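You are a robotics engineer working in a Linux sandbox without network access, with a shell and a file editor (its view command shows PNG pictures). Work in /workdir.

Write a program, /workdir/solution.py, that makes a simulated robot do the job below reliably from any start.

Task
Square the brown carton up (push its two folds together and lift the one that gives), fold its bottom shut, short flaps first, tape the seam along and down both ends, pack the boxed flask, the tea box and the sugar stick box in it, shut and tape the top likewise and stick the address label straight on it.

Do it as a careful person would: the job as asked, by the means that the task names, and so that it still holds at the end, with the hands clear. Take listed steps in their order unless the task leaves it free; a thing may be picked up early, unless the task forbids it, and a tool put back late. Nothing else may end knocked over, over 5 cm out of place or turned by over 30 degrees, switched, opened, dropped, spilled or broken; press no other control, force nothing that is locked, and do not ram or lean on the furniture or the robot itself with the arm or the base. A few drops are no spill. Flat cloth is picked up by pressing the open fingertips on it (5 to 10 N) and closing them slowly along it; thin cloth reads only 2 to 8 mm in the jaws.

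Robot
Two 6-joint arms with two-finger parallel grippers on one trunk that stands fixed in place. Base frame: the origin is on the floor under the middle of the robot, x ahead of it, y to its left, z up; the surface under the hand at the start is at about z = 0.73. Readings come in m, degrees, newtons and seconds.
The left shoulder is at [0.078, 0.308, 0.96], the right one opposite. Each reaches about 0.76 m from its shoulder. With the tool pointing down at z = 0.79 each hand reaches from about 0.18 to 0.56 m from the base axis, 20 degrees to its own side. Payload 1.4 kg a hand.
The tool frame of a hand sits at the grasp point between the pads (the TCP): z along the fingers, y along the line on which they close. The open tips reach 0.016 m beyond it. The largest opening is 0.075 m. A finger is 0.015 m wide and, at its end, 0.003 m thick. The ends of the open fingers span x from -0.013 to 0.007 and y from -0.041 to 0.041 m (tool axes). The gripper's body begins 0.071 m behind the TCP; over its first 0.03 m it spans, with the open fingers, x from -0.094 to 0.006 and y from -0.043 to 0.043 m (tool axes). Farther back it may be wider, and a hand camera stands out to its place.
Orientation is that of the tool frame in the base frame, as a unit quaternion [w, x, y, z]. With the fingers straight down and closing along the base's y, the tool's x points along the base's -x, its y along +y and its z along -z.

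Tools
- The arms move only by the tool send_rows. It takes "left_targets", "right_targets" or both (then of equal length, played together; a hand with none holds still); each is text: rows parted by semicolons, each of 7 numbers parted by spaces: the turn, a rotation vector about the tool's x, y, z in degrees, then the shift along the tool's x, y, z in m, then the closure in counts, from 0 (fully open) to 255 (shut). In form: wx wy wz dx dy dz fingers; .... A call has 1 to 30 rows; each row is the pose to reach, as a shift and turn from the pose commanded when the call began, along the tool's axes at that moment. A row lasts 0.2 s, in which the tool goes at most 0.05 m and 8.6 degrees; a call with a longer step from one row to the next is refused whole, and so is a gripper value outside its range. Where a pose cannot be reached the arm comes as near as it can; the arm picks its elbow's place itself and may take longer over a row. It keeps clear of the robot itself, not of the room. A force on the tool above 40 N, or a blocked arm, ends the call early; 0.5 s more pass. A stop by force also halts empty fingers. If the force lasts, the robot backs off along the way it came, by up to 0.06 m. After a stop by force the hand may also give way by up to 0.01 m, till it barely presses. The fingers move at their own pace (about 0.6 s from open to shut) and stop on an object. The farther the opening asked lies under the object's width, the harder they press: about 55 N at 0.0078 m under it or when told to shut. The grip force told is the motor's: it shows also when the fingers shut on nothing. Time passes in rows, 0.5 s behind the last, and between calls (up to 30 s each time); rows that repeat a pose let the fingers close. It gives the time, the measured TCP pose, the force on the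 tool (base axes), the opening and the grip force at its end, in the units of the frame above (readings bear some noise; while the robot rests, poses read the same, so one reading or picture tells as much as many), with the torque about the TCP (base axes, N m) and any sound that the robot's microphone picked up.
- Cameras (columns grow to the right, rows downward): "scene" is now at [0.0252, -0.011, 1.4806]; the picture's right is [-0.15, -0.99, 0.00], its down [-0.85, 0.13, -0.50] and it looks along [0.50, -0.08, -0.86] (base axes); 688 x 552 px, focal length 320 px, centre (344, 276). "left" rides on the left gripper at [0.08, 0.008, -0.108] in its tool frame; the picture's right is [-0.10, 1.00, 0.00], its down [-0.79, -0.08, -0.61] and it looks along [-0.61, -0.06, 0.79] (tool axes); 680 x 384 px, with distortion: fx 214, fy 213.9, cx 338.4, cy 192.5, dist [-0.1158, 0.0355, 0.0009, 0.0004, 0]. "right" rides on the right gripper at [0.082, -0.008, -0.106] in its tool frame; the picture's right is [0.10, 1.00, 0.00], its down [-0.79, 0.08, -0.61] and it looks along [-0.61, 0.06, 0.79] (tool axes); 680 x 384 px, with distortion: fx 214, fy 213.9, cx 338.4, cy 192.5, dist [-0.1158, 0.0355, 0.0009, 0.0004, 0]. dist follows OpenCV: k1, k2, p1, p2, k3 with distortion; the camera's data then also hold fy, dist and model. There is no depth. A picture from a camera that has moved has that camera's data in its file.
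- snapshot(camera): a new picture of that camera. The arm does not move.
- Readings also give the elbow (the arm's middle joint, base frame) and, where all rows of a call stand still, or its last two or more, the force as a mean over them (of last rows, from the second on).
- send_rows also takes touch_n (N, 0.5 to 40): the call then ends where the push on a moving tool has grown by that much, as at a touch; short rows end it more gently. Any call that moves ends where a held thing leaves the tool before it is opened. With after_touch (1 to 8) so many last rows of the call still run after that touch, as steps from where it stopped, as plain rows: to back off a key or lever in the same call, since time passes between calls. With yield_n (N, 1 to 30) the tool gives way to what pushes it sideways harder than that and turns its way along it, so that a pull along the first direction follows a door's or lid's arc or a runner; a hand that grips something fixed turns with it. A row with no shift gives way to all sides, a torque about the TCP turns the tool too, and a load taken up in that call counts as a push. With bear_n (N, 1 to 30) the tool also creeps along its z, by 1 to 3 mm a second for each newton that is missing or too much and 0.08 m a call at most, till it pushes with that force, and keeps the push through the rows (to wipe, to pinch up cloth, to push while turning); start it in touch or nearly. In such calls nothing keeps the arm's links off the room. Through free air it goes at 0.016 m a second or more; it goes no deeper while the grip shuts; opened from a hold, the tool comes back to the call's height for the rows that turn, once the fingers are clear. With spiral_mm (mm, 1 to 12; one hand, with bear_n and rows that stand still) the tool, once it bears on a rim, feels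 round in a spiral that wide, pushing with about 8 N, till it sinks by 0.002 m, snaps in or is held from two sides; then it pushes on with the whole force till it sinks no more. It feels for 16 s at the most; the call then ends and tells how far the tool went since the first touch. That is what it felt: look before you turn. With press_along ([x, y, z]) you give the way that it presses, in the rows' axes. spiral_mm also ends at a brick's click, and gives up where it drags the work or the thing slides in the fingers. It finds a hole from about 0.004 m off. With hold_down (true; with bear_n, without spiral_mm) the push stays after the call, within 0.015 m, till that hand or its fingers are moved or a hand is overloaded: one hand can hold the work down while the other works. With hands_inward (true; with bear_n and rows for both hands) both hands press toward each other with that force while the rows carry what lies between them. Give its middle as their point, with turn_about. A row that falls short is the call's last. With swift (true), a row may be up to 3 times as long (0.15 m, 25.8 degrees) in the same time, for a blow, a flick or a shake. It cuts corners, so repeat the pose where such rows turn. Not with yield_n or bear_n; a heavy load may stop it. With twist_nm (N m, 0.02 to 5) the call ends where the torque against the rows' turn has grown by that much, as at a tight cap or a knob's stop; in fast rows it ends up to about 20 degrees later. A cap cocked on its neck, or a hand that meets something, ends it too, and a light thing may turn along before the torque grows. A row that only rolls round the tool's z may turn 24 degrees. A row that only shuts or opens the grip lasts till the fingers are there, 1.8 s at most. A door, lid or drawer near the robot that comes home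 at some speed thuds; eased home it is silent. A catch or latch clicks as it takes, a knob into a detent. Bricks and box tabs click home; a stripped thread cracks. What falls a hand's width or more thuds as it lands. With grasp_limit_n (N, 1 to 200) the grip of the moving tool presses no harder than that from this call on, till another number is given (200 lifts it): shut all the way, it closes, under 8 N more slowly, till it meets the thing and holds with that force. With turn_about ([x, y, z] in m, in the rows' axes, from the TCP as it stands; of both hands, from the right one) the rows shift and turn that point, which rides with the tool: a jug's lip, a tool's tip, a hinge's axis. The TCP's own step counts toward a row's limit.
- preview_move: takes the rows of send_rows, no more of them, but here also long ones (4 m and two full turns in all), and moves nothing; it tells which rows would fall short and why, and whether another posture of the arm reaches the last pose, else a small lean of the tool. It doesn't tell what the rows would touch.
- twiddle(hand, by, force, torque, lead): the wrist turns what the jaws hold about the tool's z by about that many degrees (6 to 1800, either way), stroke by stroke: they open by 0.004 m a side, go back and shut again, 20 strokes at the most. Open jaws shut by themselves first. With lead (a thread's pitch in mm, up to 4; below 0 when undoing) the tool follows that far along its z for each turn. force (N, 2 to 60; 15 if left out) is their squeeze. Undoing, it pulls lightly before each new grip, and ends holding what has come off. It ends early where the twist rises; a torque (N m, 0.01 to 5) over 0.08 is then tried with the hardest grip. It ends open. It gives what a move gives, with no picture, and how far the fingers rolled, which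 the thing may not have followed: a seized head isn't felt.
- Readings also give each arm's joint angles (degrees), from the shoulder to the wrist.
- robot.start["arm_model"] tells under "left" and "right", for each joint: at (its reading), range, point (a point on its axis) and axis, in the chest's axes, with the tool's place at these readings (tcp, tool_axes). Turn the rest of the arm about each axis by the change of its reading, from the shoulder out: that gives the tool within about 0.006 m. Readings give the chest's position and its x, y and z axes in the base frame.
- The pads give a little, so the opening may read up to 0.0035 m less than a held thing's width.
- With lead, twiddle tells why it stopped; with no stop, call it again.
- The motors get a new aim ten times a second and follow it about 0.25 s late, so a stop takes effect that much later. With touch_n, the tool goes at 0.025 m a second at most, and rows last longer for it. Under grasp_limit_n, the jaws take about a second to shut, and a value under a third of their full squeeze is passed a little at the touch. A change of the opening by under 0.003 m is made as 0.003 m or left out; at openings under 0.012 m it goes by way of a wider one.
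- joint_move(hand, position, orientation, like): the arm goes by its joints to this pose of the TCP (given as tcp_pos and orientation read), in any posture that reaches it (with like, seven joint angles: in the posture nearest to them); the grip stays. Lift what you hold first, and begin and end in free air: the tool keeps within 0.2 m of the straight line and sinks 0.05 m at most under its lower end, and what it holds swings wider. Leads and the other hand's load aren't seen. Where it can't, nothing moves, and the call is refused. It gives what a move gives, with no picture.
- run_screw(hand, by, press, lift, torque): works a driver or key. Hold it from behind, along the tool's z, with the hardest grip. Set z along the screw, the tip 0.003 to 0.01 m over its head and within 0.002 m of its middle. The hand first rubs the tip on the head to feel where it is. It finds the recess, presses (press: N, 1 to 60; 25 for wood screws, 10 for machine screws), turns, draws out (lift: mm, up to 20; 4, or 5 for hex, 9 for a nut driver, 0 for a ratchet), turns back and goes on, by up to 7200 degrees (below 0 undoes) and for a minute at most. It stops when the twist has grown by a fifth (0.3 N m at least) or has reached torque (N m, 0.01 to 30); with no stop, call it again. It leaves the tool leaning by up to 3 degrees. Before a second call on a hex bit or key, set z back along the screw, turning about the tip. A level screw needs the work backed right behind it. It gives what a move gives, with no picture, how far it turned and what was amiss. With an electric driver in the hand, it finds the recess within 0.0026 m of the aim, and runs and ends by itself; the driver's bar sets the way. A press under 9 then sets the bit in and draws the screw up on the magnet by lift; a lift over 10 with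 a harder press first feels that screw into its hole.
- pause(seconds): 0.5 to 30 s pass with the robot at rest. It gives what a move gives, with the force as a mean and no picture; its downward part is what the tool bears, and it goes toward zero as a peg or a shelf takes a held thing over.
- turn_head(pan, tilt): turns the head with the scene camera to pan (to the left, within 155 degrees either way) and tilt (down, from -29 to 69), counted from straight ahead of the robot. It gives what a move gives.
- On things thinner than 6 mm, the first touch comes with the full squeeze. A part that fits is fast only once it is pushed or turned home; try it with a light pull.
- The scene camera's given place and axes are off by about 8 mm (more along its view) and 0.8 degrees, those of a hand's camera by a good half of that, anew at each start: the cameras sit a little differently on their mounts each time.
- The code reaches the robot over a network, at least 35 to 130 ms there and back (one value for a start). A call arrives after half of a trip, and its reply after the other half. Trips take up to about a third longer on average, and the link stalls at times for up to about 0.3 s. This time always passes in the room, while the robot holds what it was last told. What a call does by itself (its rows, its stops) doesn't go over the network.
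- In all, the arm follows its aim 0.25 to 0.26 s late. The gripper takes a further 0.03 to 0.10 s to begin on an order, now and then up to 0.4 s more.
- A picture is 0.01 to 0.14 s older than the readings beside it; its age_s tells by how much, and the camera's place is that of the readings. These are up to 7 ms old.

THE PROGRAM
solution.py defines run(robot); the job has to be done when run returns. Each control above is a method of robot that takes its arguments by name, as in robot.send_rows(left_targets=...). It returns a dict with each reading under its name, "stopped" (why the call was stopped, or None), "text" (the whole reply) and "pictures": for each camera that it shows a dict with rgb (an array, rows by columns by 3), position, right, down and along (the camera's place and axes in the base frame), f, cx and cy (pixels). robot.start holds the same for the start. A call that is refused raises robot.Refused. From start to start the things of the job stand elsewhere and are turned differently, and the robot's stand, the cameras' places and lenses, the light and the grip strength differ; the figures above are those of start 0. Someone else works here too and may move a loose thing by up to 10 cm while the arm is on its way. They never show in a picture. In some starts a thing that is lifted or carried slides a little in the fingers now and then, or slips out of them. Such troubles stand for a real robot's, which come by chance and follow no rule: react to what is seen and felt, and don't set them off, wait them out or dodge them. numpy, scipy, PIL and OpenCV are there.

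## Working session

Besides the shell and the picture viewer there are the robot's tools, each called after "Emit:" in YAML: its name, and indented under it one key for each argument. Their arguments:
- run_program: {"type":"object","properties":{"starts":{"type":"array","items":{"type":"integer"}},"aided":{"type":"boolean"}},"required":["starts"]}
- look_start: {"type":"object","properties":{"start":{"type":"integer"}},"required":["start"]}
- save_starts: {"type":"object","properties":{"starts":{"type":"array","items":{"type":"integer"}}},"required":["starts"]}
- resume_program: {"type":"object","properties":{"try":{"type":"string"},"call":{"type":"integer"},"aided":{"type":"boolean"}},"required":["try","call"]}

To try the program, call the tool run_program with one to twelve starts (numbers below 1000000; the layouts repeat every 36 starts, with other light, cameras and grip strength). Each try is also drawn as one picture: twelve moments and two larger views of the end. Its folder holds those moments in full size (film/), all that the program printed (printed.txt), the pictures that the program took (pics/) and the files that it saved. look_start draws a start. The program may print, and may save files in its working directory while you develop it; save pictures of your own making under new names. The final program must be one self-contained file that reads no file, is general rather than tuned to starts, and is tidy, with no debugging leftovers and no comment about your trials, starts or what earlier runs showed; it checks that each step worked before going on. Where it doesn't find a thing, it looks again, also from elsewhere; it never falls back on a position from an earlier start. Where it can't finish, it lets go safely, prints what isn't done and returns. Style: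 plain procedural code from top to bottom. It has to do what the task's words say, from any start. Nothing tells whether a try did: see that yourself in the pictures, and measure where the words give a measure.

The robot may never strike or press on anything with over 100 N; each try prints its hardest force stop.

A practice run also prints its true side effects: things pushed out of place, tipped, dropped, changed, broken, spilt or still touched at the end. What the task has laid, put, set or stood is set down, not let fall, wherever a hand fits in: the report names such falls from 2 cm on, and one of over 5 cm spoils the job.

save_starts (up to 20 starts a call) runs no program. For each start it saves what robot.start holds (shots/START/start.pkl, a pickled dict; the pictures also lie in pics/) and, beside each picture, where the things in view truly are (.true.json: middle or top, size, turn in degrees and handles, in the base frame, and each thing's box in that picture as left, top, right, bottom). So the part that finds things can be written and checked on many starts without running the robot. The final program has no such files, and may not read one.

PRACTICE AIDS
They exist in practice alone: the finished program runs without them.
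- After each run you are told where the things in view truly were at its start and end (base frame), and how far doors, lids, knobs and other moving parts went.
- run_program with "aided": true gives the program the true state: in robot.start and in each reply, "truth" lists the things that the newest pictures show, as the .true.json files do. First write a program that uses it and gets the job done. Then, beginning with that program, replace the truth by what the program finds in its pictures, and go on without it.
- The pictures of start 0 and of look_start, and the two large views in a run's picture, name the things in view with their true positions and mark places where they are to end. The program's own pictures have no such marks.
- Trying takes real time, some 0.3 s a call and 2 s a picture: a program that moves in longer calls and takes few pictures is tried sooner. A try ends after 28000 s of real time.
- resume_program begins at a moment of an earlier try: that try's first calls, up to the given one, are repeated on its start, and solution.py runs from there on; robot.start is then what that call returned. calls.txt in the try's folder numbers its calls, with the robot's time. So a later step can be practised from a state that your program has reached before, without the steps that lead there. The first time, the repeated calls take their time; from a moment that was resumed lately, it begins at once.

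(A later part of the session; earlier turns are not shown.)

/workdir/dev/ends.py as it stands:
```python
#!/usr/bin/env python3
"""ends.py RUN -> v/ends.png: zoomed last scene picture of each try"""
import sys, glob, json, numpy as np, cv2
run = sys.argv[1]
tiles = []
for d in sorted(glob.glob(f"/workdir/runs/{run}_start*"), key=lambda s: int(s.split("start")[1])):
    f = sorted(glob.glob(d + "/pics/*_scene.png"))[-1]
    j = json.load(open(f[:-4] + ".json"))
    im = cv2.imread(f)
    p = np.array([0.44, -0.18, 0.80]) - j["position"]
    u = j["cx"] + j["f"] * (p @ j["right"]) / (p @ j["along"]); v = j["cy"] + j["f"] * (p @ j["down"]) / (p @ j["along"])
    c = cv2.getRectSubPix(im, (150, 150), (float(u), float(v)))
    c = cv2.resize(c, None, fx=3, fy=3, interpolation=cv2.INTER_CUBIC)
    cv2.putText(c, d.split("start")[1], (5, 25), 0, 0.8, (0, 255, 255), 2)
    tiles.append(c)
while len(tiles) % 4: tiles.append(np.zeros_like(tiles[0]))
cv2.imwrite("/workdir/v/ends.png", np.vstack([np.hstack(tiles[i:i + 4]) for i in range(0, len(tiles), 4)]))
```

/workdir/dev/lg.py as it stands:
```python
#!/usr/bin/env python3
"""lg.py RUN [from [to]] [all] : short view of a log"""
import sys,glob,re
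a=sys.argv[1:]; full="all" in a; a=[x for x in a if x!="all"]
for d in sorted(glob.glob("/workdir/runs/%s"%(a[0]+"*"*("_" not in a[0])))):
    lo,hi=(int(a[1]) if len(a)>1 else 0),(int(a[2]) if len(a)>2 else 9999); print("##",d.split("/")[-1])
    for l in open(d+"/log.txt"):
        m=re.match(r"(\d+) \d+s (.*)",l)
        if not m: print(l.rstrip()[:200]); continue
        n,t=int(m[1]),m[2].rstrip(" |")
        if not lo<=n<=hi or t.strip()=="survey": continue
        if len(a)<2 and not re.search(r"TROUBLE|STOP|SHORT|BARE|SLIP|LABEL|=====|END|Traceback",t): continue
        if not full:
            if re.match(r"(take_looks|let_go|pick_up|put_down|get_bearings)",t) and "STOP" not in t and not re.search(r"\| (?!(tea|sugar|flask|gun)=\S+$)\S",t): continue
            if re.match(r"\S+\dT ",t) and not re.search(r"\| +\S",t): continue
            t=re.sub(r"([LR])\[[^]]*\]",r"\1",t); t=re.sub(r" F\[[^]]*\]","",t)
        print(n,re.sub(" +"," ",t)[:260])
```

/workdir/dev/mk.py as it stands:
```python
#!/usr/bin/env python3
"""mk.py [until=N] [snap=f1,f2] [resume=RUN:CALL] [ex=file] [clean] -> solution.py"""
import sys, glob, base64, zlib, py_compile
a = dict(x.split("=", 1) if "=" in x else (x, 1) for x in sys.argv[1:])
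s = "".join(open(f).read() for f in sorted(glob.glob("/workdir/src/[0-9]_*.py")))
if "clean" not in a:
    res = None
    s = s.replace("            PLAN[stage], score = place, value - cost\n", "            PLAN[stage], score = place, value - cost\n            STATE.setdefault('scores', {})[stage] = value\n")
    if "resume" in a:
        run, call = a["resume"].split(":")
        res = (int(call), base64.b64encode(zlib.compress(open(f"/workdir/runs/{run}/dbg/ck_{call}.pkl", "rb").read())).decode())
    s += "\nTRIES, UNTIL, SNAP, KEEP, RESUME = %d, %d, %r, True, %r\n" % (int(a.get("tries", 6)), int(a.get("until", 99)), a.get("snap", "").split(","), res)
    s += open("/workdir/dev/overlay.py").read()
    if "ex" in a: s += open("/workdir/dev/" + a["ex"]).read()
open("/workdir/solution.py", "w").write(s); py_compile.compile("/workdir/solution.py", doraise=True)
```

Emit:
run_program:
  starts: [121,123,126,131,132,133,134,135,136,137,138,139]
  aided: true

```text
start 121: the program ran to its end; ended at 936 s after 525 calls; force stops 0; side effects: none; picture: runs/127_start121/film.png
truly, at the start (base frame, m): brown carton middle [0.48, -0.224, 0.732], turned -93.0 degrees; boxed flask middle [0.266, 0.058, 0.757], turned 96.0 degrees; brown carton inside top [0.436, -0.222, 0.818], turned -93.0 degrees; tea box middle [0.403, 0.119, 0.751], turned 27.0 degrees; sugar stick box middle [0.395, -0.005, 0.747], turned -134.0 degrees; address label middle [0.513, 0.06, 0.805], turned -90.0 degrees; brown carton left bottom flap middle [0.392, -0.185, 0.739], turned to 0.0 degrees (shut 90.0, open 0.0); brown carton front bottom flap middle [0.387, -0.22, 0.732], turned to 0.0 degrees (shut 90.0, open 0.0); brown carton left wall middle [0.482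, -0.189, 0.739], turned to 2.0 degrees (shut 90.0, open 0.0); brown carton back bottom flap middle [0.379, -0.389, 0.742], turned to 0.0 degrees (shut 90.0, open 0.0); brown carton back wall middle [0.473, -0.394, 0.742], turned to 178.0 degrees (shut 90.0, open 0.0); brown carton left top flap middle [0.572, -0.193, 0.739], turned to 0.0 degrees (shut 90.0, open 0.0); brown carton front top flap middle [0.574, -0.228, 0.732], turned to 0.0 degrees (shut 90.0, open 0.0); brown carton back top flap middle [0.566, -0.398, 0.742], turned to 0.0 degrees (shut 90.0, open 0.0); label feeder middle [0.539, 0.06, 0.767], turned -90.0 degrees
truly, at the end (base frame, m): brown carton middle [0.447, -0.261, 0.782], turned 147.0 degrees; brown carton inside top [0.494, -0.189, 0.738], turned 147.0 degrees; sugar stick box middle [0.508, -0.262, 0.755], turned 145.0 degrees; address label middle [0.518, -0.152, 0.835], turned -123.0 degrees; red tape gun middle [0.443, -0.65, 0.759], turned 11.0 degrees
truly, parts that move: brown carton left bottom flap turns from 90 (shut) to 0 (open) degrees: 0 at the start, 0 to 121.3 on the way, 89.7 at the end; brown carton front bottom flap turns from 90 (shut) to 0 (open) degrees: 0 at the start, -0.5 to 90.3 on the way, 90 at the end; brown carton left wall turns from 90 (shut) to 0 (open) degrees: 2 at the start, 2 to 111.3 on the way, 87.7 at the end; brown carton back bottom flap turns from 90 (shut) to 0 (open) degrees: 0 at the start, -7.4 to 90.3 on the way, 90 at the end; brown carton back wall turns from 90 (shut) to 0 (open) degrees: 178 at the start, 68.7 to 178 on the way, 92.3 at the end; brown carton left top flap turns from 90 (shut) to 0 (open) degrees: 0 at the start, -6.6 to 112.2 on the way, 90 at the end; brown carton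 front top flap turns from 90 (shut) to 0 (open) degrees: 0 at the start, -2.9 to 90.3 on the way, 90.2 at the end; brown carton back top flap turns from 90 (shut) to 0 (open) degrees: 0 at the start, -1.6 to 90.3 on the way, 90.3 at the end
Trying to shut and tape the top: a short flap doesn't go down.
The carton is packed, taped and labelled.

start 123: the program ran to its end; ended at 961 s after 538 calls; force stops 0; side effects: none; picture: runs/127_start123/film.png
truly, at the start (base frame, m): brown carton middle [0.449, -0.279, 0.732], turned -81.0 degrees; boxed flask middle [0.358, 0.031, 0.757], turned -94.0 degrees; brown carton inside top [0.405, -0.286, 0.818], turned -81.0 degrees; tea box middle [0.484, 0.11, 0.751], turned -26.0 degrees; sugar stick box middle [0.523, -0.069, 0.747], turned 8.0 degrees; address label middle [0.62, 0.083, 0.805], turned -96.0 degrees; brown carton left bottom flap middle [0.355, -0.258, 0.739], turned to 0.0 degrees (shut 90.0, open 0.0); brown carton front bottom flap middle [0.357, -0.293, 0.732], turned to 0.0 degrees (shut 90.0, open 0.0); brown carton left wall middle [0.444, -0.244, 0.739], turned to 2.0 degrees (shut 90.0, open 0.0); brown carton left top flap middle [0.533, -0.231, 0.739], turned to 0.0 degrees (shut 90.0, open 0.0); brown carton back bottom flap middle [0.382, -0.461, 0.742], turned to 0.0 degrees (shut 90.0, open 0.0); brown carton front top flap middle [0.542, -0.265, 0.732], turned to 0.0 degrees (shut 90.0, open 0.0); brown carton back wall middle [0.475, -0.447, 0.742], turned to 178.0 degrees (shut 90.0, open 0.0); brown carton back top flap middle [0.568, -0.433, 0.742], turned to 0.0 degrees (shut 90.0, open 0.0)
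truly, at the end (base frame, m): brown carton middle [0.424, -0.231, 0.782], turned 150.0 degrees; brown carton inside top [0.467, -0.156, 0.738], turned 150.0 degrees; sugar stick box middle [0.486, -0.229, 0.755], turned -30.0 degrees; address label middle [0.485, -0.115, 0.835], turned -120.0 degrees
truly, parts that move: brown carton left bottom flap turns from 90 (shut) to 0 (open) degrees: 0 at the start, 0 to 113.4 on the way, 89.7 at the end; brown carton front bottom flap turns from 90 (shut) to 0 (open) degrees: 0 at the start, -1.8 to 90.3 on the way, 90 at the end; brown carton left wall turns from 90 (shut) to 0 (open) degrees: 2 at the start, 2 to 104.5 on the way, 87.7 at the end; brown carton left top flap turns from 90 (shut) to 0 (open) degrees: 0 at the start, -4 to 115.1 on the way, 90 at the end; brown carton back bottom flap turns from 90 (shut) to 0 (open) degrees: 0 at the start, -9.2 to 90.3 on the way, 90 at the end; brown carton front top flap turns from 90 (shut) to 0 (open) degrees: 0 at the start, -2.8 to 90.3 on the way, 90.2 at the end; brown carton back wall turns from 90 (shut) to 0 (open) degrees: 178 at the start, 75.5 to 178 on the way, 92.3 at the end; brown carton back top flap turns from 90 (shut) to 0 (open) degrees: 0 at the start, -1.5 to 90.3 on the way, 90.2 at the end
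Trying to square the carton: stopped in row 7 (left hand): the held thing left the tool; the commanded pose is now the measured one.
The carton is packed, taped and labelled.

start 126: the program ran to its end; ended at 924 s after 493 calls; force stops 0; side effects: none; picture: runs/127_start126/film.png
truly, at the start (base frame, m): brown carton middle [0.487, -0.173, 0.732], turned -73.0 degrees; boxed flask middle [0.385, 0.124, 0.757], turned -87.0 degrees; brown carton inside top [0.444, -0.186, 0.818], turned -73.0 degrees; tea box middle [0.515, 0.17, 0.751], turned 89.0 degrees; sugar stick box middle [0.508, 0.028, 0.747], turned 25.0 degrees; address label middle [0.677, 0.02, 0.805], turned -88.0 degrees; brown carton left bottom flap middle [0.39, -0.166, 0.739], turned to 0.0 degrees (shut 90.0, open 0.0); brown carton front bottom flap middle [0.397, -0.201, 0.732], turned to 0.0 degrees (shut 90.0, open 0.0); brown carton left wall middle [0.476, -0.14, 0.739], turned to 2.0 degrees (shut 90.0, open 0.0); brown carton back bottom flap middle [0.446, -0.363, 0.742], turned to 0.0 degrees (shut 90.0, open 0.0); brown carton back wall middle [0.536, -0.336, 0.742], turned to 178.0 degrees (shut 90.0, open 0.0); brown carton left top flap middle [0.562, -0.114, 0.739], turned to 0.0 degrees (shut 90.0, open 0.0); brown carton front top flap middle [0.576, -0.146, 0.732], turned to 0.0 degrees (shut 90.0, open 0.0); brown carton back top flap middle [0.626, -0.309, 0.742], turned to 0.0 degrees (shut 90.0, open 0.0)
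truly, at the end (base frame, m): brown carton middle [0.409, -0.27, 0.782], turned 161.0 degrees; sugar stick box middle [0.466, -0.255, 0.755], turned -19.0 degrees; address label middle [0.452, -0.141, 0.835], turned -109.0 degrees; brown carton front top flap middle [0.423, -0.229, 0.833], turned to 90.2 degrees (shut 90.0, open 0.0)
truly, parts that move: brown carton left bottom flap turns from 90 (shut) to 0 (open) degrees: 0 at the start, 0 to 115.8 on the way, 89.8 at the end; brown carton front bottom flap turns from 90 (shut) to 0 (open) degrees: 0 at the start, -1.5 to 90.3 on the way, 90 at the end; brown carton left wall turns from 90 (shut) to 0 (open) degrees: 2 at the start, 2 to 105.3 on the way, 87.7 at the end; brown carton back bottom flap turns from 90 (shut) to 0 (open) degrees: 0 at the start, -9.1 to 90.3 on the way, 90 at the end; brown carton back wall turns from 90 (shut) to 0 (open) degrees: 178 at the start, 74.7 to 178 on the way, 92.3 at the end; brown carton left top flap turns from 90 (shut) to 0 (open) degrees: 0 at the start, -3.8 to 115.2 on the way, 90 at the end; brown carton front top flap turns from 90 (shut) to 0 (open) degrees: 0 at the start, -2.4 to 90.3 on the way, 90.2 at the end; brown carton back top flap turns from 90 (shut) to 0 (open) degrees: 0 at the start, -1.4 to 90.3 on the way, 90.2 at the end
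The carton is packed, taped and labelled.

start 131: the program ran to its end; ended at 918 s after 512 calls; force stops 0; side effects: none; picture: runs/127_start131/film.png
truly, at the start (base frame, m): brown carton middle [0.409, -0.079, 0.732], turned -86.0 degrees; boxed flask middle [0.372, 0.211, 0.757], turned -90.0 degrees; brown carton inside top [0.364, -0.082, 0.818], turned -86.0 degrees; tea box middle [0.526, 0.362, 0.751], turned 42.0 degrees; sugar stick box middle [0.48, 0.13, 0.747], turned 7.0 degrees; address label middle [0.64, 0.196, 0.805], turned -116.0 degrees; brown carton left bottom flap middle [0.317, -0.05, 0.739], turned to 0.0 degrees (shut 90.0, open 0.0); brown carton front bottom flap middle [0.315, -0.086, 0.732], turned to 0.0 degrees (shut 90.0, open 0.0); brown carton left wall middle [0.406, -0.044, 0.739], turned to 2.0 degrees (shut 90.0, open 0.0); brown carton back bottom flap middle [0.328, -0.255, 0.742], turned to 0.0 degrees (shut 90.0, open 0.0); brown carton left top flap middle [0.496, -0.037, 0.739], turned to 0.0 degrees (shut 90.0, open 0.0); brown carton front top flap middle [0.502, -0.072, 0.732], turned to 0.0 degrees (shut 90.0, open 0.0); brown carton back wall middle [0.421, -0.248, 0.742], turned to 178.0 degrees (shut 90.0, open 0.0); brown carton back top flap middle [0.515, -0.241, 0.742], turned to 0.0 degrees (shut 90.0, open 0.0); label feeder middle [0.663, 0.184, 0.767], turned -116.0 degrees
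truly, at the end (base frame, m): brown carton middle [0.432, -0.217, 0.782], turned 148.0 degrees; brown carton inside top [0.478, -0.143, 0.738], turned 148.0 degrees; sugar stick box middle [0.501, -0.225, 0.755], turned -32.0 degrees; address label middle [0.499, -0.101, 0.835], turned -122.0 degrees
truly, parts that move: brown carton left bottom flap turns from 90 (shut) to 0 (open) degrees: 0 at the start, 0 to 119.9 on the way, 89.7 at the end; brown carton front bottom flap turns from 90 (shut) to 0 (open) degrees: 0 at the start, -2 to 90.3 on the way, 90 at the end; brown carton left wall turns from 90 (shut) to 0 (open) degrees: 2 at the start, 2 to 103.2 on the way, 87.7 at the end; brown carton back bottom flap turns from 90 (shut) to 0 (open) degrees: 0 at the start, -7 to 90.3 on the way, 90 at the end; brown carton left top flap turns from 90 (shut) to 0 (open) degrees: 0 at the start, -3.4 to 115.2 on the way, 90 at the end; brown carton front top flap turns from 90 (shut) to 0 (open) degrees: 0 at the start, -3.2 to 90.3 on the way, 90.2 at the end; brown carton back wall turns from 90 (shut) to 0 (open) degrees: 178 at the start, 76.8 to 178 on the way, 92.3 at the end; brown carton back top flap turns from 90 (shut) to 0 (open) degrees: 0 at the start, -1.5 to 90.3 on the way, 90.2 at the end
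Trying to square the carton: the flask was moved.
The carton is packed, taped and labelled.

start 132: the program ran to its end; ended at 900 s after 491 calls; force stops 0; side effects: none; picture: runs/127_start132/film.png
truly, at the start (base frame, m): brown carton middle [0.427, -0.131, 0.732], turned -80.0 degrees; boxed flask middle [0.325, 0.15, 0.757], turned -90.0 degrees; brown carton inside top [0.383, -0.139, 0.818], turned -80.0 degrees; tea box middle [0.494, 0.227, 0.751], turned -157.0 degrees; sugar stick box middle [0.431, 0.089, 0.747], turned -14.0 degrees; address label middle [0.619, 0.164, 0.805], turned -101.0 degrees; brown carton left bottom flap middle [0.333, -0.112, 0.739], turned to 0.0 degrees (shut 90.0, open 0.0); brown carton front bottom flap middle [0.335, -0.147, 0.732], turned to 0.0 degrees (shut 90.0, open 0.0); brown carton left wall middle [0.421, -0.096, 0.739], turned to 2.0 degrees (shut 90.0, open 0.0); brown carton back bottom flap middle [0.365, -0.315, 0.742], turned to 0.0 degrees (shut 90.0, open 0.0); brown carton back wall middle [0.458, -0.298, 0.742], turned to 178.0 degrees (shut 90.0, open 0.0); brown carton left top flap middle [0.509, -0.08, 0.739], turned to 0.0 degrees (shut 90.0, open 0.0); brown carton front top flap middle [0.52, -0.114, 0.732], turned to 0.0 degrees (shut 90.0, open 0.0); label feeder middle [0.644, 0.159, 0.767], turned -101.0 degrees; brown carton back top flap middle [0.55, -0.281, 0.742], turned to 0.0 degrees (shut 90.0, open 0.0)
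truly, at the end (base frame, m): brown carton middle [0.425, -0.207, 0.782], turned 154.0 degrees; brown carton inside top [0.463, -0.129, 0.738], turned 154.0 degrees; sugar stick box middle [0.495, -0.204, 0.755], turned -26.0 degrees; address label middle [0.487, -0.088, 0.835], turned -116.0 degrees; red tape gun middle [0.472, -0.601, 0.759], turned -9.0 degrees
truly, parts that move: brown carton left bottom flap turns from 90 (shut) to 0 (open) degrees: 0 at the start, 0 to 102.3 on the way, 89.8 at the end; brown carton front bottom flap turns from 90 (shut) to 0 (open) degrees: 0 at the start, -11.3 to 90.3 on the way, 90 at the end; brown carton left wall turns from 90 (shut) to 0 (open) degrees: 2 at the start, 2 to 108.1 on the way, 87.7 at the end; brown carton back bottom flap turns from 90 (shut) to 0 (open) degrees: 0 at the start, -7.5 to 90.3 on the way, 90 at the end; brown carton back wall turns from 90 (shut) to 0 (open) degrees: 178 at the start, 71.9 to 178 on the way, 92.3 at the end; brown carton left top flap turns from 90 (shut) to 0 (open) degrees: 0 at the start, -2.7 to 115.1 on the way, 89.9 at the end; brown carton front top flap turns from 90 (shut) to 0 (open) degrees: 0 at the start, -3.6 to 90.3 on the way, 90.1 at the end; brown carton back top flap turns from 90 (shut) to 0 (open) degrees: 0 at the start, -0.8 to 90.3 on the way, 90.1 at the end
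The carton is packed, taped and labelled.

start 133: the program ran to its end; ended at 952 s after 523 calls; force stops 0; side effects: none; picture: runs/127_start133/film.png
truly, at the start (base frame, m): brown carton middle [0.4, -0.092, 0.732], turned -87.0 degrees; boxed flask middle [0.288, 0.256, 0.757], turned -87.0 degrees; brown carton inside top [0.355, -0.094, 0.818], turned -87.0 degrees; tea box middle [0.446, 0.206, 0.751], turned -16.0 degrees; sugar stick box middle [0.422, 0.102, 0.747], turned -177.0 degrees; address label middle [0.574, 0.148, 0.805], turned -76.0 degrees; brown carton left bottom flap middle [0.309, -0.061, 0.739], turned to 0.0 degrees (shut 90.0, open 0.0); brown carton front bottom flap middle [0.306, -0.096, 0.732], turned to 0.0 degrees (shut 90.0, open 0.0); brown carton left wall middle [0.398, -0.057, 0.739], turned to 2.0 degrees (shut 90.0, open 0.0); brown carton back bottom flap middle [0.314, -0.266, 0.742], turned to 0.0 degrees (shut 90.0, open 0.0); brown carton left top flap middle [0.488, -0.053, 0.739], turned to 0.0 degrees (shut 90.0, open 0.0); brown carton back wall middle [0.408, -0.262, 0.742], turned to 178.0 degrees (shut 90.0, open 0.0); brown carton front top flap middle [0.494, -0.087, 0.732], turned to 0.0 degrees (shut 90.0, open 0.0); label feeder middle [0.599, 0.154, 0.767], turned -76.0 degrees; brown carton back top flap middle [0.502, -0.257, 0.742], turned to 0.0 degrees (shut 90.0, open 0.0)
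truly, at the end (base frame, m): brown carton middle [0.441, -0.253, 0.782], turned 149.0 degrees; sugar stick box middle [0.505, -0.254, 0.755], turned 150.0 degrees; address label middle [0.507, -0.148, 0.835], turned -121.0 degrees; red tape gun middle [0.405, -0.477, 0.759], turned 7.0 degrees
truly, parts that move: brown carton left bottom flap turns from 90 (shut) to 0 (open) degrees: 0 at the start, 0 to 119.7 on the way, 89.8 at the end; brown carton front bottom flap turns from 90 (shut) to 0 (open) degrees: 0 at the start, -0.5 to 90.3 on the way, 90 at the end; brown carton left wall turns from 90 (shut) to 0 (open) degrees: 2 at the start, 2 to 114.1 on the way, 87.9 at the end; brown carton back bottom flap turns from 90 (shut) to 0 (open) degrees: 0 at the start, -6.7 to 90.3 on the way, 90 at the end; brown carton left top flap turns from 90 (shut) to 0 (open) degrees: 0 at the start, -2.1 to 115.2 on the way, 90 at the end; brown carton back wall turns from 90 (shut) to 0 (open) degrees: 178 at the start, 65.9 to 178 on the way, 92.1 at the end; brown carton front top flap turns from 90 (shut) to 0 (open) degrees: 0 at the start, -3 to 90.3 on the way, 90.2 at the end; brown carton back top flap turns from 90 (shut) to 0 (open) degrees: 0 at the start, -0.9 to 90.3 on the way, 90.2 at the end
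Trying to square the carton: stopped in row 8 (left hand): the held thing left the tool; the commanded pose is now the measured one.
Trying to pack the tea: the tea isn't in the jaws.
The carton is packed, taped and labelled.

start 134: the program ran to its end; ended at 879 s after 480 calls; force stops 0; side effects: none; picture: runs/127_start134/film.png
truly, at the start (base frame, m): brown carton middle [0.448, -0.098, 0.732], turned -80.0 degrees; boxed flask middle [0.335, 0.138, 0.757], turned -91.0 degrees; brown carton inside top [0.405, -0.106, 0.818], turned -80.0 degrees; tea box middle [0.431, 0.239, 0.751], turned -60.0 degrees; sugar stick box middle [0.448, 0.072, 0.747], turned 0.0 degrees; address label middle [0.569, 0.217, 0.805], turned -83.0 degrees; brown carton left bottom flap middle [0.354, -0.079, 0.739], turned to 0.0 degrees (shut 90.0, open 0.0); brown carton front bottom flap middle [0.356, -0.114, 0.732], turned to 0.0 degrees (shut 90.0, open 0.0); brown carton left wall middle [0.442, -0.063, 0.739], turned to 2.0 degrees (shut 90.0, open 0.0); brown carton back bottom flap middle [0.385, -0.282, 0.742], turned to 0.0 degrees (shut 90.0, open 0.0); brown carton left top flap middle [0.531, -0.048, 0.739], turned to 0.0 degrees (shut 90.0, open 0.0); brown carton back wall middle [0.478, -0.265, 0.742], turned to 178.0 degrees (shut 90.0, open 0.0); brown carton front top flap middle [0.541, -0.082, 0.732], turned to 0.0 degrees (shut 90.0, open 0.0); label feeder middle [0.595, 0.22, 0.767], turned -83.0 degrees; brown carton back top flap middle [0.57, -0.249, 0.742], turned to 0.0 degrees (shut 90.0, open 0.0)
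truly, at the end (base frame, m): brown carton middle [0.445, -0.248, 0.782], turned 147.0 degrees; sugar stick box middle [0.507, -0.251, 0.755], turned -33.0 degrees; address label middle [0.516, -0.137, 0.835], turned -124.0 degrees; red tape gun middle [0.49, -0.543, 0.759], turned 14.0 degrees
truly, parts that move: brown carton left bottom flap turns from 90 (shut) to 0 (open) degrees: 0 at the start, -0.2 to 111.7 on the way, 89.8 at the end; brown carton front bottom flap turns from 90 (shut) to 0 (open) degrees: 0 at the start, -4.1 to 90.3 on the way, 90 at the end; brown carton left wall turns from 90 (shut) to 0 (open) degrees: 2 at the start, 2 to 107 on the way, 87.7 at the end; brown carton back bottom flap turns from 90 (shut) to 0 (open) degrees: 0 at the start, -6.7 to 90.3 on the way, 90 at the end; brown carton left top flap turns from 90 (shut) to 0 (open) degrees: 0 at the start, -4.8 to 112.2 on the way, 90 at the end; brown carton back wall turns from 90 (shut) to 0 (open) degrees: 178 at the start, 73 to 178 on the way, 92.3 at the end; brown carton front top flap turns from 90 (shut) to 0 (open) degrees: 0 at the start, -2 to 90.3 on the way, 90.2 at the end; brown carton back top flap turns from 90 (shut) to 0 (open) degrees: 0 at the start, -1.2 to 90.3 on the way, 90.2 at the end
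The carton is packed, taped and labelled.

start 135: the program ran to its end; ended at 1174 s after 625 calls; force stops 0; side effects: none; picture: runs/127_start135/film.png
truly, at the start (base frame, m): brown carton middle [0.466, -0.216, 0.732], turned -69.0 degrees; boxed flask middle [0.383, 0.253, 0.757], turned -95.0 degrees; brown carton inside top [0.424, -0.232, 0.818], turned -69.0 degrees; tea box middle [0.497, 0.181, 0.751], turned 115.0 degrees; sugar stick box middle [0.418, 0.049, 0.747], turned 36.0 degrees; address label middle [0.627, 0.138, 0.805], turned -111.0 degrees; brown carton left bottom flap middle [0.37, -0.215, 0.739], turned to 0.0 degrees (shut 90.0, open 0.0); brown carton front bottom flap middle [0.378, -0.249, 0.732], turned to 0.0 degrees (shut 90.0, open 0.0); brown carton left wall middle [0.454, -0.183, 0.739], turned to 2.0 degrees (shut 90.0, open 0.0); brown carton left top flap middle [0.538, -0.152, 0.739], turned to 0.0 degrees (shut 90.0, open 0.0); brown carton back bottom flap middle [0.438, -0.408, 0.742], turned to 0.0 degrees (shut 90.0, open 0.0); brown carton front top flap middle [0.554, -0.183, 0.732], turned to 0.0 degrees (shut 90.0, open 0.0); brown carton back wall middle [0.526, -0.375, 0.742], turned to 178.0 degrees (shut 90.0, open 0.0)
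truly, at the end (base frame, m): brown carton middle [0.438, -0.253, 0.782], turned 145.0 degrees; sugar stick box middle [0.494, -0.251, 0.755], turned -40.0 degrees; address label middle [0.51, -0.142, 0.835], turned -125.0 degrees
truly, parts that move: brown carton left bottom flap turns from 90 (shut) to 0 (open) degrees: 0 at the start, 0 to 117.3 on the way, 89.7 at the end; brown carton front bottom flap turns from 90 (shut) to 0 (open) degrees: 0 at the start, -1.5 to 90.3 on the way, 90 at the end; brown carton left wall turns from 90 (shut) to 0 (open) degrees: 2 at the start, 2 to 103.5 on the way, 87.8 at the end; brown carton left top flap turns from 90 (shut) to 0 (open) degrees: 0 at the start, -6.4 to 115.1 on the way, 90 at the end; brown carton back bottom flap turns from 90 (shut) to 0 (open) degrees: 0 at the start, -7.9 to 90.3 on the way, 90 at the end; brown carton front top flap turns from 90 (shut) to 0 (open) degrees: 0 at the start, -2.4 to 90.3 on the way, 90.2 at the end; brown carton back wall turns from 90 (shut) to 0 (open) degrees: 178 at the start, 76.5 to 178 on the way, 92.2 at the end; brown carton back top flap turns from 90 (shut) to 0 (open) degrees: 0 at the start, -1.6 to 90.3 on the way, 90.2 at the end
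Starting the strip: stopped in row 24 (right hand): the held thing left the tool; the commanded pose is now the measured one.
Trying to shut and tape the top: stopped in row 5 (right hand): the held thing left the tool; the commanded pose is now the measured one.
Trying to shut and tape the top: stopped in row 2 (right hand): the held thing left the tool; the commanded pose is now the measured one.
The carton is packed, taped and labelled.

start 136: the program ran to its end; ended at 965 s after 518 calls; force stops 0; side effects: none; picture: runs/127_start136/film.png
truly, at the start (base frame, m): boxed flask middle [0.421, -0.002, 0.757], turned 82.0 degrees; brown carton inside top [0.493, -0.215, 0.818], turned -90.0 degrees; tea box middle [0.558, 0.163, 0.751], turned 69.0 degrees; sugar stick box middle [0.534, -0.058, 0.747], turned -178.0 degrees; address label middle [0.663, 0.06, 0.805], turned -90.0 degrees; brown carton left bottom flap middle [0.448, -0.18, 0.739], turned to 0.0 degrees (shut 90.0, open 0.0); brown carton front bottom flap middle [0.444, -0.215, 0.732], turned to 0.0 degrees (shut 90.0, open 0.0); brown carton back bottom flap middle [0.444, -0.385, 0.742], turned to 0.0 degrees (shut 90.0, open 0.0); brown carton left wall middle [0.538, -0.18, 0.739], turned to 2.0 degrees (shut 90.0, open 0.0); brown carton back wall middle [0.538, -0.385, 0.742], turned to 178.0 degrees (shut 90.0, open 0.0); brown carton left top flap middle [0.628, -0.18, 0.739], turned to 0.0 degrees (shut 90.0, open 0.0); brown carton back top flap middle [0.632, -0.385, 0.742], turned to 0.0 degrees (shut 90.0, open 0.0)
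truly, at the end (base frame, m): brown carton middle [0.449, -0.248, 0.782], turned 150.0 degrees; boxed flask middle [0.533, -0.129, 0.764], turned 150.0 degrees; sugar stick box middle [0.51, -0.247, 0.755], turned 149.0 degrees; address label middle [0.515, -0.134, 0.835], turned -120.0 degrees
truly, parts that move: brown carton left bottom flap turns from 90 (shut) to 0 (open) degrees: 0 at the start, 0 to 115.6 on the way, 89.7 at the end; brown carton front bottom flap turns from 90 (shut) to 0 (open) degrees: 0 at the start, -1.3 to 90.3 on the way, 90 at the end; brown carton back bottom flap turns from 90 (shut) to 0 (open) degrees: 0 at the start, -7.4 to 90.3 on the way, 90 at the end; brown carton left wall turns from 90 (shut) to 0 (open) degrees: 2 at the start, 2 to 108.2 on the way, 87.7 at the end; brown carton back wall turns from 90 (shut) to 0 (open) degrees: 178 at the start, 71.8 to 178 on the way, 92.3 at the end; brown carton left top flap turns from 90 (shut) to 0 (open) degrees: 0 at the start, -4.2 to 110.8 on the way, 90 at the end; brown carton back top flap turns from 90 (shut) to 0 (open) degrees: 0 at the start, -2.3 to 90.3 on the way, 90.3 at the end; brown carton front top flap turns from 90 (shut) to 0 (open) degrees: 0 at the start, -2.9 to 90.3 on the way, 90.2 at the end
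Trying to square the carton: stopped in row 6 (left hand): the held thing left the tool; the commanded pose is now the measured one.
Trying to square the carton: stopped in row 6 (left hand): the held thing left the tool; the commanded pose is now the measured one.
The carton is packed, taped and labelled.

start 137: the program ran to its end; ended at 845 s after 466 calls; force stops 0; side effects: none; picture: runs/127_start137/film.png
truly, at the start (base frame, m): brown carton middle [0.438, -0.165, 0.732], turned -90.0 degrees; boxed flask middle [0.328, 0.122, 0.757], turned -75.0 degrees; brown carton inside top [0.393, -0.165, 0.818], turned -90.0 degrees; tea box middle [0.445, 0.217, 0.751], turned 129.0 degrees; sugar stick box middle [0.455, 0.063, 0.747], turned 171.0 degrees; address label middle [0.563, 0.11, 0.805], turned -90.0 degrees; brown carton left bottom flap middle [0.348, -0.13, 0.739], turned to 0.0 degrees (shut 90.0, open 0.0); brown carton front bottom flap middle [0.344, -0.165, 0.732], turned to 0.0 degrees (shut 90.0, open 0.0); brown carton left wall middle [0.438, -0.13, 0.739], turned to 2.0 degrees (shut 90.0, open 0.0); brown carton back bottom flap middle [0.344, -0.335, 0.742], turned to 0.0 degrees (shut 90.0, open 0.0); brown carton back wall middle [0.438, -0.335, 0.742], turned to 178.0 degrees (shut 90.0, open 0.0); brown carton left top flap middle [0.528, -0.13, 0.739], turned to 0.0 degrees (shut 90.0, open 0.0); brown carton front top flap middle [0.532, -0.165, 0.732], turned to 0.0 degrees (shut 90.0, open 0.0); brown carton back top flap middle [0.532, -0.335, 0.742], turned to 0.0 degrees (shut 90.0, open 0.0)
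truly, at the end (base frame, m): brown carton middle [0.45, -0.232, 0.782], turned 153.0 degrees; brown carton inside top [0.489, -0.155, 0.738], turned 153.0 degrees; sugar stick box middle [0.515, -0.227, 0.755], turned 154.0 degrees; address label middle [0.504, -0.119, 0.836], turned -117.0 degrees; red tape gun middle [0.495, -0.599, 0.759], turned 11.0 degrees
truly, parts that move: brown carton left bottom flap turns from 90 (shut) to 0 (open) degrees: 0 at the start, 0 to 127.5 on the way, 89.8 at the end; brown carton front bottom flap turns from 90 (shut) to 0 (open) degrees: 0 at the start, -2.1 to 90.3 on the way, 90 at the end; brown carton left wall turns from 90 (shut) to 0 (open) degrees: 2 at the start, 2 to 104.5 on the way, 87.7 at the end; brown carton back bottom flap turns from 90 (shut) to 0 (open) degrees: 0 at the start, -8.7 to 90.3 on the way, 90 at the end; brown carton back wall turns from 90 (shut) to 0 (open) degrees: 178 at the start, 75.5 to 178 on the way, 92.3 at the end; brown carton left top flap turns from 90 (shut) to 0 (open) degrees: 0 at the start, -2.2 to 115.4 on the way, 90 at the end; brown carton front top flap turns from 90 (shut) to 0 (open) degrees: 0 at the start, -3.1 to 90.3 on the way, 90.2 at the end; brown carton back top flap turns from 90 (shut) to 0 (open) degrees: 0 at the start, -1.3 to 90.3 on the way, 90.2 at the end
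The carton is packed, taped and labelled.

start 138: the program ran to its end; ended at 911 s after 503 calls; force stops 0; side effects: none; picture: runs/127_start138/film.png
truly, at the start (base frame, m): brown carton middle [0.488, -0.265, 0.732], turned -90.0 degrees; boxed flask middle [0.384, 0.037, 0.757], turned 102.0 degrees; brown carton inside top [0.443, -0.265, 0.818], turned -90.0 degrees; tea box middle [0.496, -0.017, 0.751], turned 81.0 degrees; sugar stick box middle [0.386, -0.103, 0.747], turned 178.0 degrees; address label middle [0.613, 0.01, 0.805], turned -90.0 degrees; brown carton front bottom flap middle [0.394, -0.265, 0.732], turned to 0.0 degrees (shut 90.0, open 0.0); brown carton left bottom flap middle [0.398, -0.23, 0.739], turned to 0.0 degrees (shut 90.0, open 0.0); brown carton back bottom flap middle [0.394, -0.435, 0.742], turned to 0.0 degrees (shut 90.0, open 0.0); brown carton left wall middle [0.488, -0.23, 0.739], turned to 2.0 degrees (shut 90.0, open 0.0); brown carton back wall middle [0.488, -0.435, 0.742], turned to 178.0 degrees (shut 90.0, open 0.0); brown carton left top flap middle [0.578, -0.23, 0.739], turned to 0.0 degrees (shut 90.0, open 0.0); brown carton front top flap middle [0.582, -0.265, 0.732], turned to 0.0 degrees (shut 90.0, open 0.0); brown carton back top flap middle [0.582, -0.435, 0.742], turned to 0.0 degrees (shut 90.0, open 0.0)
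truly, at the end (base frame, m): brown carton middle [0.43, -0.315, 0.782], turned 167.0 degrees; sugar stick box middle [0.487, -0.295, 0.755], turned 165.0 degrees; address label middle [0.463, -0.182, 0.835], turned -105.0 degrees; brown carton front top flap middle [0.44, -0.273, 0.833], turned to 90.2 degrees (shut 90.0, open 0.0); brown carton right top flap middle [0.371, -0.21, 0.829], turned to 90.0 degrees (shut 90.0, open 0.0); brown carton right wall middle [0.329, -0.202, 0.782], turned to 87.7 degrees (shut 90.0, open 0.0)
truly, parts that move: brown carton front bottom flap turns from 90 (shut) to 0 (open) degrees: 0 at the start, -0.2 to 90.3 on the way, 90 at the end; brown carton left bottom flap turns from 90 (shut) to 0 (open) degrees: 0 at the start, 0 to 127.7 on the way, 89.8 at the end; brown carton back bottom flap turns from 90 (shut) to 0 (open) degrees: 0 at the start, -7.3 to 90.3 on the way, 90 at the end; brown carton left wall turns from 90 (shut) to 0 (open) degrees: 2 at the start, 2 to 102.8 on the way, 87.7 at the end; brown carton back wall turns from 90 (shut) to 0 (open) degrees: 178 at the start, 77.2 to 178 on the way, 92.3 at the end; brown carton left top flap turns from 90 (shut) to 0 (open) degrees: 0 at the start, -2.4 to 113 on the way, 90 at the end; brown carton front top flap turns from 90 (shut) to 0 (open) degrees: 0 at the start, -2.8 to 90.3 on the way, 90.2 at the end; brown carton back top flap turns from 90 (shut) to 0 (open) degrees: 0 at the start, -1.2 to 90.3 on the way, 90.2 at the end
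Trying to stand it bottom up: the right arm finds no free way.
The carton is packed, taped and labelled.

start 139: the program ran to its end; ended at 876 s after 487 calls; force stops 0; side effects: none; picture: runs/127_start139/film.png
truly, at the start (base frame, m): boxed flask middle [0.33, 0.092, 0.757], turned -86.0 degrees; brown carton inside top [0.411, -0.19, 0.818], turned -90.0 degrees; tea box middle [0.498, 0.159, 0.751], turned -161.0 degrees; sugar stick box middle [0.429, 0.009, 0.747], turned 86.0 degrees; address label middle [0.638, 0.005, 0.805], turned -93.0 degrees; brown carton left bottom flap middle [0.366, -0.155, 0.739], turned to 0.0 degrees (shut 90.0, open 0.0); brown carton front bottom flap middle [0.362, -0.19, 0.732], turned to 0.0 degrees (shut 90.0, open 0.0); brown carton left wall middle [0.456, -0.154, 0.739], turned to 2.0 degrees (shut 90.0, open 0.0); brown carton back bottom flap middle [0.363, -0.36, 0.742], turned to 0.0 degrees (shut 90.0, open 0.0); brown carton back wall middle [0.456, -0.359, 0.742], turned to 178.0 degrees (shut 90.0, open 0.0); brown carton left top flap middle [0.545, -0.154, 0.739], turned to 0.0 degrees (shut 90.0, open 0.0); brown carton front top flap middle [0.55, -0.189, 0.732], turned to 0.0 degrees (shut 90.0, open 0.0); brown carton back top flap middle [0.55, -0.359, 0.742], turned to 0.0 degrees (shut 90.0, open 0.0); label feeder middle [0.664, 0.004, 0.767], turned -93.0 degrees
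truly, at the end (base frame, m): brown carton middle [0.431, -0.301, 0.782], turned 168.0 degrees; sugar stick box middle [0.491, -0.279, 0.755], turned 170.0 degrees; address label middle [0.458, -0.17, 0.836], turned -103.0 degrees; brown carton front top flap middle [0.44, -0.259, 0.833], turned to 90.2 degrees (shut 90.0, open 0.0); red tape gun middle [0.513, -0.654, 0.759], turned 17.0 degrees; brown carton right top flap middle [0.371, -0.198, 0.829], turned to 89.9 degrees (shut 90.0, open 0.0)
truly, parts that move: brown carton left bottom flap turns from 90 (shut) to 0 (open) degrees: 0 at the start, 0 to 123.8 on the way, 89.8 at the end; brown carton front bottom flap turns from 90 (shut) to 0 (open) degrees: 0 at the start, -1.4 to 90.3 on the way, 90 at the end; brown carton left wall turns from 90 (shut) to 0 (open) degrees: 2 at the start, 2 to 105.3 on the way, 89 at the end; brown carton back bottom flap turns from 90 (shut) to 0 (open) degrees: 0 at the start, -6.9 to 90.3 on the way, 90 at the end; brown carton back wall turns from 90 (shut) to 0 (open) degrees: 178 at the start, 74.7 to 178 on the way, 91 at the end; brown carton left top flap turns from 90 (shut) to 0 (open) degrees: 0 at the start, -3.9 to 111.5 on the way, 90 at the end; brown carton front top flap turns from 90 (shut) to 0 (open) degrees: 0 at the start, -2.9 to 90.3 on the way, 90.2 at the end; brown carton back top flap turns from 90 (shut) to 0 (open) degrees: 0 at the start, -1 to 90.3 on the way, 90.2 at the end
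The carton is packed, taped and labelled.
```

```bash
cd /workdir; python3 dev/mk.py clean; sed -i 's/np.array(\[0.44, -0.24, 0.80\])/np.array([0.44, -0.18, 0.80])/' dev/ends.py; python3 dev/ends.py 127; python3 - <<'EOF'
import cv2
im=cv2.imread("/workdir/v/ends.png"); cv2.imwrite("/workdir/v/ends.png",cv2.resize(im,None,fx=0.7,fy=0.7,interpolation=cv2.INTER_AREA))
EOF
for s in 121 133 135 138; do python3 dev/lg.py 127_start$s | grep -i "TROUBLE\|STOP\|SHORT\|BARE" | cut -c1-200; echo; done
```

```text
103 SHORT pop_open:1387 left row 7 (row 7: the arm would meet the robot's body; short by 0.007 m and 1.0 degrees)
263  BARE 0
265  BARE 0
367 TROUBLE fold_short_flaps:1718 a short flap doesn't go down
480  BARE 0
482  BARE 0

63 pick_up:1092 |L e[0,0,0] r0 o33.9 | tea=[443,200,751,-20,0] STOP stopped in row 8 (left hand): the held thing left the tool; the commanded pose is now the measured one
266  BARE 0
268  BARE 0
325 TROUBLE pick_up:1087 the tea isn't in the jaws
478  BARE 0
480  BARE 0

245  BARE 0
247  BARE 0
393 start_strip:1916T |L e[2,-3,5] r1 o43.9 |R e[0,0,0] r0 o0.0 | gun=[788,-478,779,146,90] kt=83 ft=83 thud STOP stopped in row 24 (right hand): the held thing left the tool; the commanded pose is no
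405 lead_gun:1217 |L e[6,-14,6] r4 o43.9 |R e[0,0,0] r0 o34.2 | gun=[596,-479,779,161,90] kt=83 ft=82 STOP stopped in row 5 (right hand): the held thing left the tool; the commanded pose is now the me
407 SHORT let_go:1156 left row 1 (row 1: the arm can't take that pose from this posture; short by 0.0 m and 4.0 degrees)
429 lead_gun:1216 |R e[0,0,0] r0 o34.0 | gun=[476,-520,779,-176,90] STOP stopped in row 2 (right hand): the held thing left the tool; the commanded pose is now the measured one
579  BARE 0
581  BARE 0

247  BARE 0
249  BARE 0
449  BARE 0
451  BARE 2
```

View /workdir/v/ends.png

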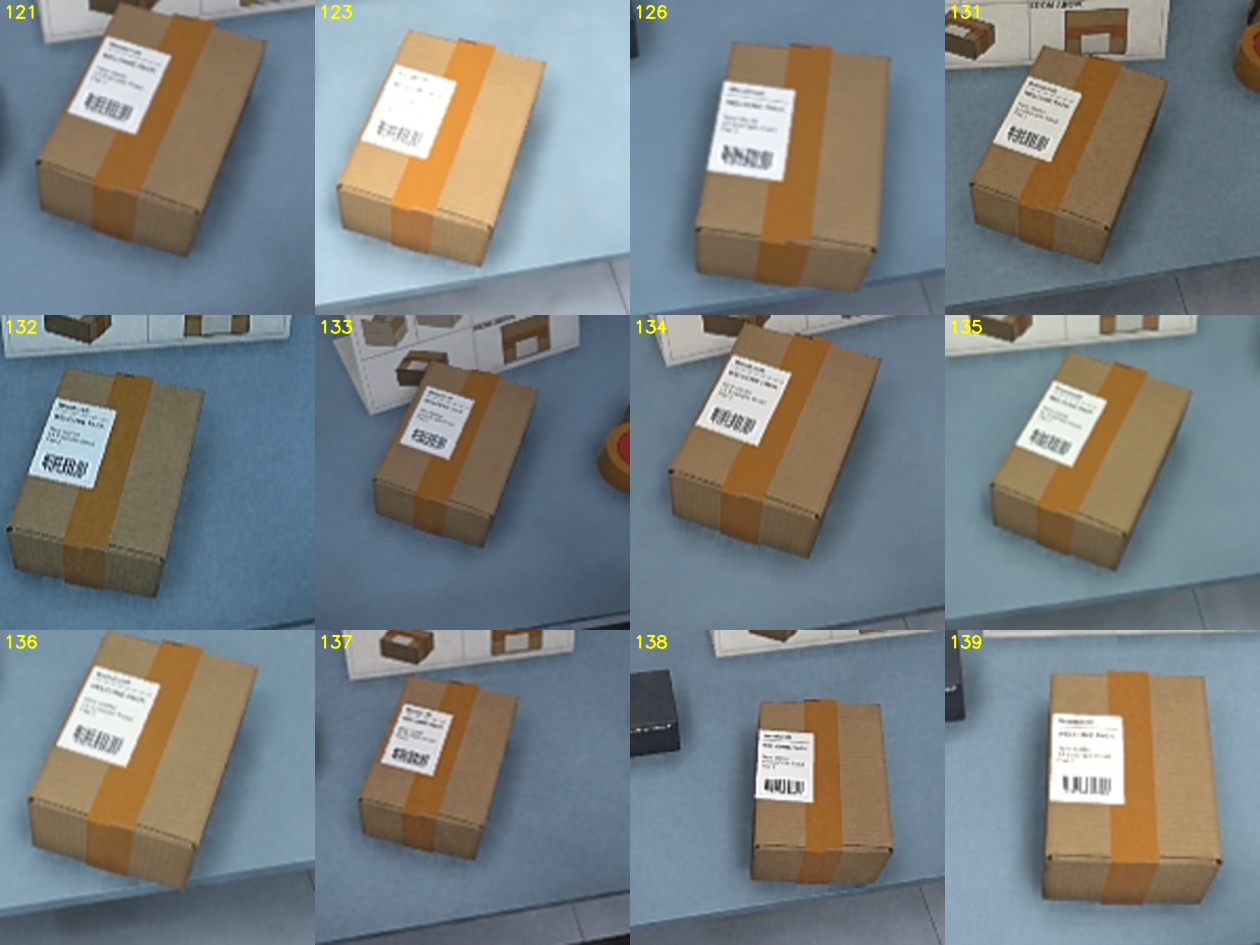

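```bash
cd /workdir && python3 dev/mk.py clean && wc -l solution.py && python3 -c "import ast;ast.parse(open('solution.py').read())" && head -40 solution.py && df -h /workdir | tail -1
```

```text
2476 solution.py
"""Sets up a flat carton, tapes its bottom, packs three boxes, tapes its top and labels it.

Lengths are in metres, angles in degrees, forces in newtons, all in the robot's base frame unless said otherwise.
"""
import re
from contextlib import suppress
from itertools import product

import cv2
import numpy as np
from scipy.ndimage import map_coordinates
from scipy.spatial.transform import Rotation

X, Y, Z = np.eye(3)
TABLE = 0.73
HANDS = ("left", "right")
SIDE = {"left": 1.0, "right": -1.0}
CHANCE = np.random.default_rng(0)

STATE = {}   # the robot, its last reply and what has been learnt about the cameras and the table
ARMS = {}    # for each hand: its calibration, the way it was last sent to and what it holds
THINGS = {}  # for each thing on the table: the middle of its footprint, its yaw and its size
PLAN = {}    # for each stage of the job: the place on the table at which the arms can do it
DONE = set()


class Trouble(Exception):
    """A step did not work."""


def check(worked, complaint):
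    if not worked:
        raise Trouble(complaint)


# ---------------------------------------------------------------- geometry

def cos(degrees):
    return np.cos(np.radians(degrees))

/dev/vda        252G   38G   44G  47% /
```

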